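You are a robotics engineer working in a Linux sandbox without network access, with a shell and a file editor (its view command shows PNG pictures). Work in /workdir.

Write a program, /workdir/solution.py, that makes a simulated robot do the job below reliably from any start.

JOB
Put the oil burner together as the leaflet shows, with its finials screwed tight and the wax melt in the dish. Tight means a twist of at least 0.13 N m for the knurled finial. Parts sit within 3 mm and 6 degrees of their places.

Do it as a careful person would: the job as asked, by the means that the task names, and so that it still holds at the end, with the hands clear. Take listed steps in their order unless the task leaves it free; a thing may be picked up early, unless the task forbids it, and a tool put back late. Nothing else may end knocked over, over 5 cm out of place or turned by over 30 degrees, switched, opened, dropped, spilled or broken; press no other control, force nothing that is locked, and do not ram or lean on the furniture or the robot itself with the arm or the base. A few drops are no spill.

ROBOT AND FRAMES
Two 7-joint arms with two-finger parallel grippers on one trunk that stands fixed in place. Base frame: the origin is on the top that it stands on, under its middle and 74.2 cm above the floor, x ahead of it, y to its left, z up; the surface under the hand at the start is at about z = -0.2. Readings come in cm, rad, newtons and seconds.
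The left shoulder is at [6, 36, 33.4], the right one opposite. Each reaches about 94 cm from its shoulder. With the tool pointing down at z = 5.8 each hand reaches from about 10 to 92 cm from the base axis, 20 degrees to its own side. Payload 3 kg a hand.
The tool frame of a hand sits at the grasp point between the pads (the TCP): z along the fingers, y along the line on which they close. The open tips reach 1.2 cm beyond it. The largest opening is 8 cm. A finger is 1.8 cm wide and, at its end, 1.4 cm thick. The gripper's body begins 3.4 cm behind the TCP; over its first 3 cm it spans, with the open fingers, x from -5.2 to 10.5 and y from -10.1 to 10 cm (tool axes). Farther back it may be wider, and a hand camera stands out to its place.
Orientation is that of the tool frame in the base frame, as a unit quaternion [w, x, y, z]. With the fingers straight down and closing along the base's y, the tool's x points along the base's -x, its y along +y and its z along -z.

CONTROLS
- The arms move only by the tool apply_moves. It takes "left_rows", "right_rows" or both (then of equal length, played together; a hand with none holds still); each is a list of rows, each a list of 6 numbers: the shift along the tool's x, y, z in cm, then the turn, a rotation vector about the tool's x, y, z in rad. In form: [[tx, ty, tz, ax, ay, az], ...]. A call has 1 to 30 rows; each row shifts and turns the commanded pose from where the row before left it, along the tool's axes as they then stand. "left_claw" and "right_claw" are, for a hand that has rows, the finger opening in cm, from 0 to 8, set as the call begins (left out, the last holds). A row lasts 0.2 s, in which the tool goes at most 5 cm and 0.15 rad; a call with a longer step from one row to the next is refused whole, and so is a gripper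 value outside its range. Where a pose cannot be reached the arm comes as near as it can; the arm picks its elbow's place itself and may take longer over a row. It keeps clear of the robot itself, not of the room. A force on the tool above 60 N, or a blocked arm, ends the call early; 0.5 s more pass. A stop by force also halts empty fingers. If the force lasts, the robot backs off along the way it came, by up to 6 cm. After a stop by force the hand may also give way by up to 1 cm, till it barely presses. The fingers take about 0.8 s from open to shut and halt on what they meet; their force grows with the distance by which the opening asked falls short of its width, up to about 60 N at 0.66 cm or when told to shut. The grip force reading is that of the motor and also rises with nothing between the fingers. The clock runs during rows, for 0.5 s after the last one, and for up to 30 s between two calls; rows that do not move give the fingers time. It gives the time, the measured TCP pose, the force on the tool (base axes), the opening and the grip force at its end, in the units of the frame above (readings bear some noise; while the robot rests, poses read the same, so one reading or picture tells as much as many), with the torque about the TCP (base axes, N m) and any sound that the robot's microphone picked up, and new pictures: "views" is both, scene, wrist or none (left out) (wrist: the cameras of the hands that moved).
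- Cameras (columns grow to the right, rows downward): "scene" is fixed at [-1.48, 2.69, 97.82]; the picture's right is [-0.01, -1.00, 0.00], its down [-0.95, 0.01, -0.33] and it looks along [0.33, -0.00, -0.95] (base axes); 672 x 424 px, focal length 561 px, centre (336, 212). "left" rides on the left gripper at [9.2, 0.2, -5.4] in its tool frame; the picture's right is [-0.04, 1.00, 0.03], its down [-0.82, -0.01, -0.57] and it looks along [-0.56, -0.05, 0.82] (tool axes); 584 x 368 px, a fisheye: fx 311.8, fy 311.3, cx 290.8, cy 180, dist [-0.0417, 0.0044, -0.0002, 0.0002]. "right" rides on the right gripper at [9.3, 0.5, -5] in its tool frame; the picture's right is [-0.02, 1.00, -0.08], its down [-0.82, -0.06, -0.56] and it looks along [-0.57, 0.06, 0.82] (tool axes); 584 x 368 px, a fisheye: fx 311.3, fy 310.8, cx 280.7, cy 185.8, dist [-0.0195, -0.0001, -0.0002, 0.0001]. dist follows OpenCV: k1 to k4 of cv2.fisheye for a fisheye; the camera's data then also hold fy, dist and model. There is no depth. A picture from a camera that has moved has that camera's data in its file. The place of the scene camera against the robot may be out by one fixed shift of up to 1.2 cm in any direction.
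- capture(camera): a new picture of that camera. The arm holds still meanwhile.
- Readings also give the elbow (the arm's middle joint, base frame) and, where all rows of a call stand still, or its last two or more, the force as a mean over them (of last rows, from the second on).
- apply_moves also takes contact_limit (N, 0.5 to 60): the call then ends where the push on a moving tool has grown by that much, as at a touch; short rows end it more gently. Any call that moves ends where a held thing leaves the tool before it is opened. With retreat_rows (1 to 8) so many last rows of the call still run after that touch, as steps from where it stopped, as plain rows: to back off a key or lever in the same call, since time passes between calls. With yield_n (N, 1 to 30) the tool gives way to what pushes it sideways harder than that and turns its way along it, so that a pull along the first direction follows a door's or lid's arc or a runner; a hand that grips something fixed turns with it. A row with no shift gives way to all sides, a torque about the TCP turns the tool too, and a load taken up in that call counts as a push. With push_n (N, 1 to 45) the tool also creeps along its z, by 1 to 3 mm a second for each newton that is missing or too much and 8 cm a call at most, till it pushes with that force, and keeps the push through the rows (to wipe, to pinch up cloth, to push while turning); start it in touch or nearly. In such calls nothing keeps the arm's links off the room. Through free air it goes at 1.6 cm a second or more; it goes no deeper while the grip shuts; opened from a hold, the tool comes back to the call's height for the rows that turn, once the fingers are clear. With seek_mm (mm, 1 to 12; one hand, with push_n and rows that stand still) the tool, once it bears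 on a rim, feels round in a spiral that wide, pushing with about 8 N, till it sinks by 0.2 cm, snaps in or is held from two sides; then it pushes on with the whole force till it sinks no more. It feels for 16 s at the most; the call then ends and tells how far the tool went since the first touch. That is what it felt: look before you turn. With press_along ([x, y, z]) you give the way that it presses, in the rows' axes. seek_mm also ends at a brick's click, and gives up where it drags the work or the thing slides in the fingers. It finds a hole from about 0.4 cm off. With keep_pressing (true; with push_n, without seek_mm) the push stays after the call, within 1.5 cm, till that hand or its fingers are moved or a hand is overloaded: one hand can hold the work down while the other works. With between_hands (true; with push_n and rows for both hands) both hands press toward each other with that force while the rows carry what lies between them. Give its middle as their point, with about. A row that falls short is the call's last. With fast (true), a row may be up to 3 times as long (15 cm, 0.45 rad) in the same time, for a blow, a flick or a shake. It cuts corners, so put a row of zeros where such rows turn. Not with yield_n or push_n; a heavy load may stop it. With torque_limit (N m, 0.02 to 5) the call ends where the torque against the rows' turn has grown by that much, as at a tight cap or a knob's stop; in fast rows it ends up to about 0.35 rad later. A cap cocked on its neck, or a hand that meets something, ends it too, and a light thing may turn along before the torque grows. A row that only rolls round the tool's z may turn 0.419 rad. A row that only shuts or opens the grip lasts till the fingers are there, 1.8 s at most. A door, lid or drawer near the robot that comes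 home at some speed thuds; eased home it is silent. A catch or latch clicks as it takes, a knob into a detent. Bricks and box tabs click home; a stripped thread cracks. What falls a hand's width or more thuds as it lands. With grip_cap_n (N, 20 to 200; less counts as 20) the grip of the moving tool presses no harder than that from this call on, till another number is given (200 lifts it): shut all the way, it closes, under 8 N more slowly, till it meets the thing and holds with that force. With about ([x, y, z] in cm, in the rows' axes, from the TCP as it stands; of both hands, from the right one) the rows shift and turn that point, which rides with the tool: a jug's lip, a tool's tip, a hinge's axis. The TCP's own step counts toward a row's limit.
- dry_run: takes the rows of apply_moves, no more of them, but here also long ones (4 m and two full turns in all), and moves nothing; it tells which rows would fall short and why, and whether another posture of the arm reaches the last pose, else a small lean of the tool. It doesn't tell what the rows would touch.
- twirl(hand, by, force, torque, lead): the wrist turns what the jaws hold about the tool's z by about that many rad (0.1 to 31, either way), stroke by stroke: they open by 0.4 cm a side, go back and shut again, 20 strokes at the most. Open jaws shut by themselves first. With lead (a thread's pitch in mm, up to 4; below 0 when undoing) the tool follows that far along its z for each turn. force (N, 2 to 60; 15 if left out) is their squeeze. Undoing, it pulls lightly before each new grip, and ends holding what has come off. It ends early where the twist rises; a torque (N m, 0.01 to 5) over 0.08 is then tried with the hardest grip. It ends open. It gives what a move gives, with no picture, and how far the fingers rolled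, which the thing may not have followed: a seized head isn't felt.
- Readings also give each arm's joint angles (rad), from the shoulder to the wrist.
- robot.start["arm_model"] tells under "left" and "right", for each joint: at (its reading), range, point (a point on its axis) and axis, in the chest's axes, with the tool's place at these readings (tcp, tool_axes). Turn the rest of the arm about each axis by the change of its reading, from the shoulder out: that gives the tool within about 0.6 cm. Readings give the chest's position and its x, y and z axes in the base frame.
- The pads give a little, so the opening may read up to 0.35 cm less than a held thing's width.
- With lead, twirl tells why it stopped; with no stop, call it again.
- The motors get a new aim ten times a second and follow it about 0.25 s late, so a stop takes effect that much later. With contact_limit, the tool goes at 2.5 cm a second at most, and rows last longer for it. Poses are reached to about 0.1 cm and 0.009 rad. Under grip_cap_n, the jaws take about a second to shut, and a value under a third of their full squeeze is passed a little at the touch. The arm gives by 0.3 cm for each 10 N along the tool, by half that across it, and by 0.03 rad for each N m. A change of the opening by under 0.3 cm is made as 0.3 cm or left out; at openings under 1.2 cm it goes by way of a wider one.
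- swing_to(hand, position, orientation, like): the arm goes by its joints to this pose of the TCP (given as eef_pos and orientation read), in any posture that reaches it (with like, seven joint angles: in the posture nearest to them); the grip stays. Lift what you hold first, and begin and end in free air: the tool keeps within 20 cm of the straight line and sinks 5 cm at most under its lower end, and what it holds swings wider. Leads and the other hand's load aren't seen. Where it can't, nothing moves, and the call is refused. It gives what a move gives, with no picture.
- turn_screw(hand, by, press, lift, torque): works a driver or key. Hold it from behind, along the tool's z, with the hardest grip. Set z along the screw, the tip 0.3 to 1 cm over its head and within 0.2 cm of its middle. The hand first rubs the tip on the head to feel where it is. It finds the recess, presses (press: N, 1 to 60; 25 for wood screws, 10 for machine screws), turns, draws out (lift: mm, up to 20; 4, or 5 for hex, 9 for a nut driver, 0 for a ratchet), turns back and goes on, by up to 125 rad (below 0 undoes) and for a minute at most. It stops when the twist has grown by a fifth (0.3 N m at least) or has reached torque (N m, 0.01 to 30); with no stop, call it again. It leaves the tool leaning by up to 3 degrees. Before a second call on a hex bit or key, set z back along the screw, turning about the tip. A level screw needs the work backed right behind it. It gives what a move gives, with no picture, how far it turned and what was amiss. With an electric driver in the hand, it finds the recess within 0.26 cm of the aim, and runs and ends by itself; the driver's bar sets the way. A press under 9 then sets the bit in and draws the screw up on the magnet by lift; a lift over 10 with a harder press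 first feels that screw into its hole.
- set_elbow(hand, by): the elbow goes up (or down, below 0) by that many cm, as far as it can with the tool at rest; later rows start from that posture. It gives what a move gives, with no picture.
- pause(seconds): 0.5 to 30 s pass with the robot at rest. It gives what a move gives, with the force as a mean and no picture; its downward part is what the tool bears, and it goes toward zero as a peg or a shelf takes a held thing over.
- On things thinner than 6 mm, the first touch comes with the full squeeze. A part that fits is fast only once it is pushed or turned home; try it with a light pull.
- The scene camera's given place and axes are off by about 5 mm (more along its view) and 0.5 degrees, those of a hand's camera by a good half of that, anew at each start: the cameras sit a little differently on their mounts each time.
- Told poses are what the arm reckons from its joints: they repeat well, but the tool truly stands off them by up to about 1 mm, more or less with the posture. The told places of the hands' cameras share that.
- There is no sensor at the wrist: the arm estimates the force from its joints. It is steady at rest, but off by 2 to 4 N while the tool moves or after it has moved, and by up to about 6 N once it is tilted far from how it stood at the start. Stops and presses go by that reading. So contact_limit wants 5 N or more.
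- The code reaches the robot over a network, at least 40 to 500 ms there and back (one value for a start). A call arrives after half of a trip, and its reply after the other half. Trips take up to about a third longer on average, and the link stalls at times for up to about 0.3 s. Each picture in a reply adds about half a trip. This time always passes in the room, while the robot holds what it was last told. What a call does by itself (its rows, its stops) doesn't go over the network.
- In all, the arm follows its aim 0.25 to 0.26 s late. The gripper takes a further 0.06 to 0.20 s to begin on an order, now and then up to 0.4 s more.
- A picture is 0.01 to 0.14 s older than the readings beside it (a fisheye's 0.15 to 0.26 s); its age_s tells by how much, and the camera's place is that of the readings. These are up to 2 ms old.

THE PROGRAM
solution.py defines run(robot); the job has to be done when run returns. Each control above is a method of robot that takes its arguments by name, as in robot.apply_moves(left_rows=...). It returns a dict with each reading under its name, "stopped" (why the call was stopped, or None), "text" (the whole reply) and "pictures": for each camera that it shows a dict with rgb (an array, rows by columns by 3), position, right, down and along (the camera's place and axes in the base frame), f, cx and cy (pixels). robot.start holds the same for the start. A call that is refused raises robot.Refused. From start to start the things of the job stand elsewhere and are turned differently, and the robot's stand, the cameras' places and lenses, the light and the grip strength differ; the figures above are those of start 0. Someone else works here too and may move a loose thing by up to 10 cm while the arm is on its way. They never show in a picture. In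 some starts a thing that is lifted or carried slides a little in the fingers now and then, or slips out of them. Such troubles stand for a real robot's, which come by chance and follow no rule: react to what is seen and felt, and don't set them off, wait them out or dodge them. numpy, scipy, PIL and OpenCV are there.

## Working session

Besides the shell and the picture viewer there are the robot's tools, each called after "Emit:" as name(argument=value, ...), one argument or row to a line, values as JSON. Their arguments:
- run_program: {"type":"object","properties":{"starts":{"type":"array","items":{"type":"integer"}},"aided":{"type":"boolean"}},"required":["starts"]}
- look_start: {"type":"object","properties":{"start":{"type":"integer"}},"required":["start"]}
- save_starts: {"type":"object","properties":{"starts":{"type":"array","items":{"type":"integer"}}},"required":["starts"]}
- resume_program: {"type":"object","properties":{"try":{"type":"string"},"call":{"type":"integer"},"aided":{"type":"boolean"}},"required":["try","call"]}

Start 0 reads:
clock: 0.0
left_eef_pos: [45.11, 26.97, 35.38]
left_orientation: [0.001, -0.001, 1.0, 0.0]
left_wrist_force: [0.0, 0.0, 0.0]
left_moment: [0.0, 0.0, 0.0]
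left_finger_gap: 8.01
left_finger_force: 0.0
left_joint angles: [0.115, -0.469, 0.101, 2.487, 0.051, 1.121, 0.185]
left_elbow: [-1.01, 36.01, 65.31]
right_eef_pos: [57.52, -7.91, 28.86]
right_orientation: [0.0, 0.0, 1.0, 0.0]
right_wrist_force: [0.0, 0.0, 0.0]
right_moment: [0.0, 0.0, 0.0]
right_finger_gap: 8.01
right_finger_force: 0.1
right_joint angles: [0.424, 0.157, 0.079, 1.983, -0.014, 1.002, 0.51]
right_elbow: [17.71, -30.0, 63.3]
chest position: [0.01, 0.01, 33.42]
chest axes: [[1.0, 0.0003, 0.0], [-0.0003, 1.0, 0.0], [0.0, 0.0, 1.0]]
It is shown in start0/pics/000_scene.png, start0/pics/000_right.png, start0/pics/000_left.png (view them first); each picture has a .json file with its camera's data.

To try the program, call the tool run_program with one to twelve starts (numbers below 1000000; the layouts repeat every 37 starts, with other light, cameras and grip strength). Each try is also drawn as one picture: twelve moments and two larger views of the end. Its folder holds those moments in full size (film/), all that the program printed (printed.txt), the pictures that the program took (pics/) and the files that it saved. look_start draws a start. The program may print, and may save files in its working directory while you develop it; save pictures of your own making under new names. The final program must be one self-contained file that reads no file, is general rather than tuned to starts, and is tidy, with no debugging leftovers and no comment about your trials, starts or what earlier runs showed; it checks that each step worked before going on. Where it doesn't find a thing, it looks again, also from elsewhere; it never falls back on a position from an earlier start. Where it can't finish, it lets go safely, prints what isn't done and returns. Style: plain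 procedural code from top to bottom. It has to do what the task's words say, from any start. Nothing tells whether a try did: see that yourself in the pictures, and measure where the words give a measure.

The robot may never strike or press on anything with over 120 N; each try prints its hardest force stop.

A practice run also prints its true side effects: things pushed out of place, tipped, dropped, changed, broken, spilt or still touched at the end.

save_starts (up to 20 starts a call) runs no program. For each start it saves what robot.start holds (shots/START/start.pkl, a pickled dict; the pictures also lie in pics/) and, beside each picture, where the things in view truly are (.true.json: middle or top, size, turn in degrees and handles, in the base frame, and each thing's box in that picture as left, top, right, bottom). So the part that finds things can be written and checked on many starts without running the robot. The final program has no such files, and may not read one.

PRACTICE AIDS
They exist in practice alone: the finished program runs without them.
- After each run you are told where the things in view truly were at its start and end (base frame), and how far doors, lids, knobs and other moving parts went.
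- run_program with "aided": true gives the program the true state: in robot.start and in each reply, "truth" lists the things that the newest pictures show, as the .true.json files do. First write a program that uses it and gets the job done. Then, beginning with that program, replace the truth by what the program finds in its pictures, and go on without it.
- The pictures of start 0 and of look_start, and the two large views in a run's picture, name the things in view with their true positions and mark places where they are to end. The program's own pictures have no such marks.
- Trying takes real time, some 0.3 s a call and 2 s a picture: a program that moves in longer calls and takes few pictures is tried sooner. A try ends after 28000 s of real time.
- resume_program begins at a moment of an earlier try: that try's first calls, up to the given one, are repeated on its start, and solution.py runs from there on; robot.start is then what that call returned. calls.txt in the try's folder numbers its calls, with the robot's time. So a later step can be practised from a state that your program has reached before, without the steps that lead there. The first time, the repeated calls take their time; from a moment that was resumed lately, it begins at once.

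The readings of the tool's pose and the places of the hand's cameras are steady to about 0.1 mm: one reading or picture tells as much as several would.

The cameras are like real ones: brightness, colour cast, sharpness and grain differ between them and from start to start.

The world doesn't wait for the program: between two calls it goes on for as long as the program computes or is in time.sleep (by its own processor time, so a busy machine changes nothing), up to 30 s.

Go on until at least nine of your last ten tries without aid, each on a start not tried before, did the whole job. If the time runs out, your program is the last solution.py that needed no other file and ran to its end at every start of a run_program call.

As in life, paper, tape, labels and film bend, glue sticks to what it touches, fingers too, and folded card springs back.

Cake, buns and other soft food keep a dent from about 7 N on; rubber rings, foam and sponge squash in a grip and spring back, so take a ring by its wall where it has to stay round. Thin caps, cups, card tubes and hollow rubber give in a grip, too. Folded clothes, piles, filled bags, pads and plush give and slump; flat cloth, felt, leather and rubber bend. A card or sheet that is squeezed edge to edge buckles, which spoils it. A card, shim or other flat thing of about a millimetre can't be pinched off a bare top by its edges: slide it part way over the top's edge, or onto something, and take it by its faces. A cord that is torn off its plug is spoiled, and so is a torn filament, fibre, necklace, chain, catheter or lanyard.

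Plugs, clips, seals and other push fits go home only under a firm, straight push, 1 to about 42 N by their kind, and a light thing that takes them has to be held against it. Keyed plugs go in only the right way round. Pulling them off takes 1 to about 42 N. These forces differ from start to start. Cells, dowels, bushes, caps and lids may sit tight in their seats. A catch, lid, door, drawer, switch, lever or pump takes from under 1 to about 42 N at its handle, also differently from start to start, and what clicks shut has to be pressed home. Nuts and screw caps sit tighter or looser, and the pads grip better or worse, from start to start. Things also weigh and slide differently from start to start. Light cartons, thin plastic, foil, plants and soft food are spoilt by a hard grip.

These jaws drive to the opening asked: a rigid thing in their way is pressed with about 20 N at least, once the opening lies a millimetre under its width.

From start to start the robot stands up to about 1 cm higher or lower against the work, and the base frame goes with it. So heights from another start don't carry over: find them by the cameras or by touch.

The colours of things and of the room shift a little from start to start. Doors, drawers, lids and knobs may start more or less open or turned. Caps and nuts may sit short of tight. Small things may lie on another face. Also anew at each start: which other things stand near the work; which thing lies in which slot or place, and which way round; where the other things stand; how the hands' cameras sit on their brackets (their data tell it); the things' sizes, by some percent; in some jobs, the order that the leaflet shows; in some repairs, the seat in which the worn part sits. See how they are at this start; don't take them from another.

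```bash
cd /workdir; ls -laR . | head -50; cat start0/pics/*.json
```

```text
.:
total 16
drwxr-xr-x  4 agent agent 4096 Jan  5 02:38 .
drwxr-xr-x 22 root  root  4096 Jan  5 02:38 ..
drwxr-xr-x  2 agent agent 4096 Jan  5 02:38 pics
drwxr-xr-x  3 agent agent 4096 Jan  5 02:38 start0

./pics:
total 8
drwxr-xr-x 2 agent agent 4096 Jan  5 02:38 .
drwxr-xr-x 4 agent agent 4096 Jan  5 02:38 ..

./start0:
total 12
drwxr-xr-x 3 agent agent 4096 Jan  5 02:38 .
drwxr-xr-x 4 agent agent 4096 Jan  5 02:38 ..
drwxr-xr-x 2 agent agent 4096 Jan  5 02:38 pics

./start0/pics:
total 1080
drwxr-xr-x 2 agent agent   4096 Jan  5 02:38 .
drwxr-xr-x 3 agent agent   4096 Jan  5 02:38 ..
-rw-r--r-- 1 agent agent    273 Jan  1  1970 000_left.json
-rw-r--r-- 1 agent agent 345751 Jan  1  1970 000_left.png
-rw-r--r-- 1 agent agent    271 Jan  1  1970 000_right.json
-rw-r--r-- 1 agent agent 332314 Jan  1  1970 000_right.png
-rw-r--r-- 1 agent agent    195 Jan  1  1970 000_scene.json
-rw-r--r-- 1 agent agent 401070 Jan  1  1970 000_scene.png
{"position": [35.97, 27.33, 40.77], "right": [0.0402, 0.9986, -0.035], "down": [0.8229, -0.0132, 0.5681], "along": [0.5668, -0.0517, -0.8223], "f": 311.8, "cx": 290.8, "cy": 180.0, "fy": 311.3, "dist": [-0.0417, 0.0044, -0.0002, 0.0002], "model": "fisheye", "age_s": 0.209}{"position": [48.14, -7.35, 33.78], "right": [0.0178, 0.9969, 0.0765], "down": [0.8231, -0.058, 0.5649], "along": [0.5675, 0.0529, -0.8217], "f": 311.3, "cx": 280.7, "cy": 185.8, "fy": 310.8, "dist": [-0.0195, -0.0001, -0.0002, 0.0001], "model": "fisheye", "age_s": 0.17}{"position": [-1.48, 2.69, 97.82], "right": [-0.0101, -0.9999, 0.0], "down": [-0.9452, 0.0095, -0.3263], "along": [0.3263, -0.0033, -0.9453], "f": 561.2, "cx": 336.0, "cy": 212.0, "age_s": 0.067}
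```

View /workdir/start0/pics/000_scene.png

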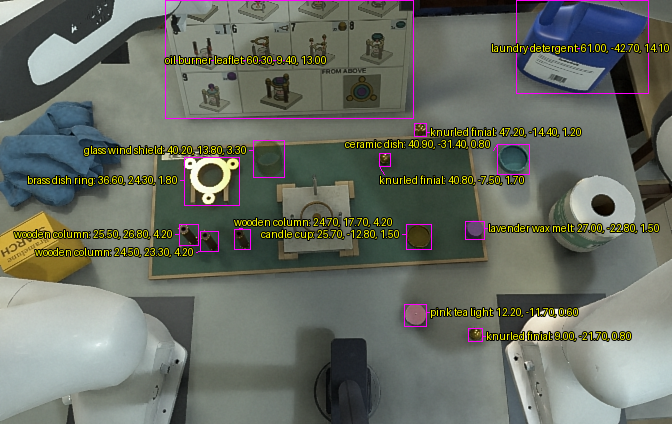

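View /workdir/start0/pics/000_right.png

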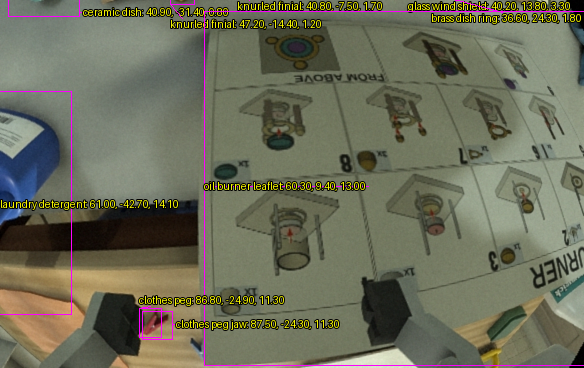

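View /workdir/start0/pics/000_left.png

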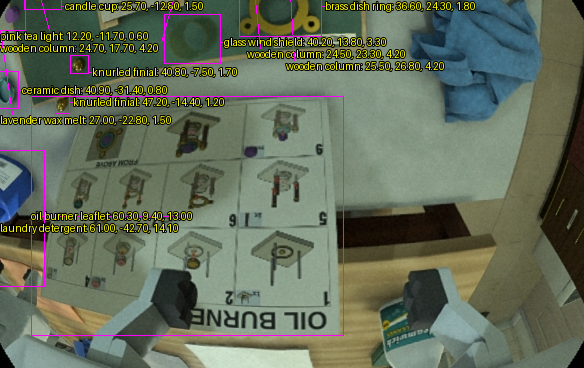

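Emit:
save_starts(
  starts=[0,1,2,3,4,5,6,7,8,9,10,11,12,13,14,15,16,17,18,19],
)

```text
shots/0: start.pkl, pics/000_scene.true.json, pics/000_right.true.json, pics/000_left.true.json
shots/1: start.pkl, pics/000_scene.true.json, pics/000_right.true.json, pics/000_left.true.json
shots/2: start.pkl, pics/000_scene.true.json, pics/000_right.true.json, pics/000_left.true.json
shots/3: start.pkl, pics/000_scene.true.json, pics/000_right.true.json, pics/000_left.true.json
shots/4: start.pkl, pics/000_scene.true.json, pics/000_right.true.json, pics/000_left.true.json
shots/5: start.pkl, pics/000_scene.true.json, pics/000_right.true.json, pics/000_left.true.json
shots/6: start.pkl, pics/000_scene.true.json, pics/000_right.true.json, pics/000_left.true.json
shots/7: start.pkl, pics/000_scene.true.json, pics/000_right.true.json, pics/000_left.true.json
shots/8: start.pkl, pics/000_scene.true.json, pics/000_right.true.json, pics/000_left.true.json
shots/9: start.pkl, pics/000_scene.true.json, pics/000_right.true.json, pics/000_left.true.json
shots/10: start.pkl, pics/000_scene.true.json, pics/000_right.true.json, pics/000_left.true.json
shots/11: start.pkl, pics/000_scene.true.json, pics/000_right.true.json, pics/000_left.true.json
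shots/12: start.pkl, pics/000_scene.true.json, pics/000_right.true.json, pics/000_left.true.json
shots/13: start.pkl, pics/000_scene.true.json, pics/000_right.true.json, pics/000_left.true.json
shots/14: start.pkl, pics/000_scene.true.json, pics/000_right.true.json, pics/000_left.true.json
shots/15: start.pkl, pics/000_scene.true.json, pics/000_right.true.json, pics/000_left.true.json
shots/16: start.pkl, pics/000_scene.true.json, pics/000_right.true.json, pics/000_left.true.json
shots/17: start.pkl, pics/000_scene.true.json, pics/000_right.true.json, pics/000_left.true.json
shots/18: start.pkl, pics/000_scene.true.json, pics/000_right.true.json, pics/000_left.true.json
shots/19: start.pkl, pics/000_scene.true.json, pics/000_right.true.json, pics/000_left.true.json
```

```bash
cd /workdir; ls -R shots | head -30; ls pics | head; cat shots/0/pics/*scene*.true.json 2>/dev/null; nproc; free -g; python3 -c "import cv2, scipy, numpy; print(cv2.__version__, scipy.__version__, numpy.__version__)"; pip list 2>/dev/null
```

```text
shots:
0
1
10
11
12
13
14
15
16
17
18
19
2
3
4
5
6
7
8
9

shots/0:
pics
start.pkl

shots/0/pics:
000_left.json
000_left.png
000_left.true.json
{"time_s": 0.0, "things": [{"name": "candle cup", "centre": [25.7, -12.8, 1.5], "size": [4.2, 4.2, 1.7], "yaw": -102.0, "tilt": 0, "foot_top_z": [0.6, 2.4], "box": [406, 224, 431, 249]}, {"name": "pink tea light", "centre": [12.2, -11.7, 0.6], "size": [3.6, 3.6, 1.6], "yaw": 45.0, "tilt": 0, "foot_top_z": [-0.2, 1.4], "box": [404, 304, 426, 326]}, {"name": "glass wind shield", "centre": [40.2, 13.8, 3.3], "size": [5.1, 5.1, 5.3], "yaw": 165.0, "tilt": 0, "foot_top_z": [0.6, 5.9], "box": [253, 140, 284, 177]}, {"name": "brass dish ring", "centre": [36.6, 24.3, 1.8], "size": [10.0, 9.2, 0.4], "yaw": 89.0, "tilt":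 0, "foot_top_z": [1.6, 2.0], "box": [184, 157, 239, 205]}, {"name": "wooden column", "centre": [24.7, 17.7, 4.2], "size": [1.5, 1.5, 7.2], "yaw": -57.0, "tilt": 0, "foot_top_z": [0.6, 7.8], "box": [234, 229, 250, 249]}, {"name": "wooden column", "centre": [24.5, 23.3, 4.2], "size": [1.5, 1.5, 7.2], "yaw": 152.0, "tilt": 0, "foot_top_z": [0.6, 7.8], "box": [200, 231, 218, 251]}, {"name": "wooden column", "centre": [25.5, 26.8, 4.2], "size": [1.5, 1.5, 7.2], "yaw": -128.0, "tilt": 0, "foot_top_z": [0.6, 7.8], "box": [179, 224, 198, 245]}, {"name": "ceramic dish", "centre": [40.9, -31.4, 0.8], "size": [5.5, 5.5, 2.0], "yaw": -69.0, "tilt": 0, "foot_top_z": [-0.2, 1.8], "box": [497, 144, 529, 174]}, {"name": "lavender wax melt", "centre": [27.0, -22.8, 1.5], "size": [3.1, 3.1, 1.7], "yaw": -121.0, "tilt": 0, "foot_top_z": [0.6, 2.4], "box": [465, 221, 484, 239]}, {"name": "knurled finial", "centre": [47.2, -14.4, 1.2], "size": [2.0, 2.0, 2.1], "yaw": -7.0, "tilt": 29, "foot_top_z": [-0.3, 2.7], "box": [414, 123, 426, 136]}, {"name": "knurled finial", "centre": [40.8, -7.5, 1.7], "size": [2.0, 2.0, 2.1], "yaw": -60.0, "tilt": 0, "foot_top_z": [0.6, 2.7], "box": [379, 153, 390, 166]}, {"name": "knurled finial", "centre": [9.0, -21.7, 0.8], "size": [2.0, 2.0, 2.1], "yaw": 62.0, "tilt": 0, "foot_top_z": [-0.2, 1.9], "box": [468, 328, 482, 341]}, {"name": "oil burner leaflet", "centre": [60.3, 9.4, 13.0], "size": [42.0, 19.3, 26.5], "yaw": -88.0, "tilt": 0, "foot_top_z": [-0.2, 26.3], "box": [165, 0, 413, 118]}, {"name": "clothes peg", "centre": [86.8, -24.9, 11.3], "size": [7.0, 1.0, 1.1], "yaw": 140.0, "tilt": 0, "foot_top_z": [10.8, 11.8]}, {"name": "clothes peg jaw", "centre": [87.5, -24.3, 11.3], "handles": [[85.5, -22.0, 11.4]], "moves": "turns", "axis": [0.0, 0.0, 1.0], "pivot":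 [87.2, -24.5, 11.3], "now": -0.0, "shut_open": [0.0, 21.0]}, {"name": "laundry detergent", "centre": [61.0, -42.7, 14.1], "size": [16.5, 9.2, 28.6], "yaw": 69.0, "tilt": 0, "foot_top_z": [-0.2, 28.4], "handles": [[63.4, -36.5, 16.0]], "box": [516, 0, 648, 93]}]}2
               total        used        free      shared  buff/cache   available
Mem:               3           0           3           0           0           3
Swap:              0           0           0
4.12.0 1.16.1 2.3.5
```

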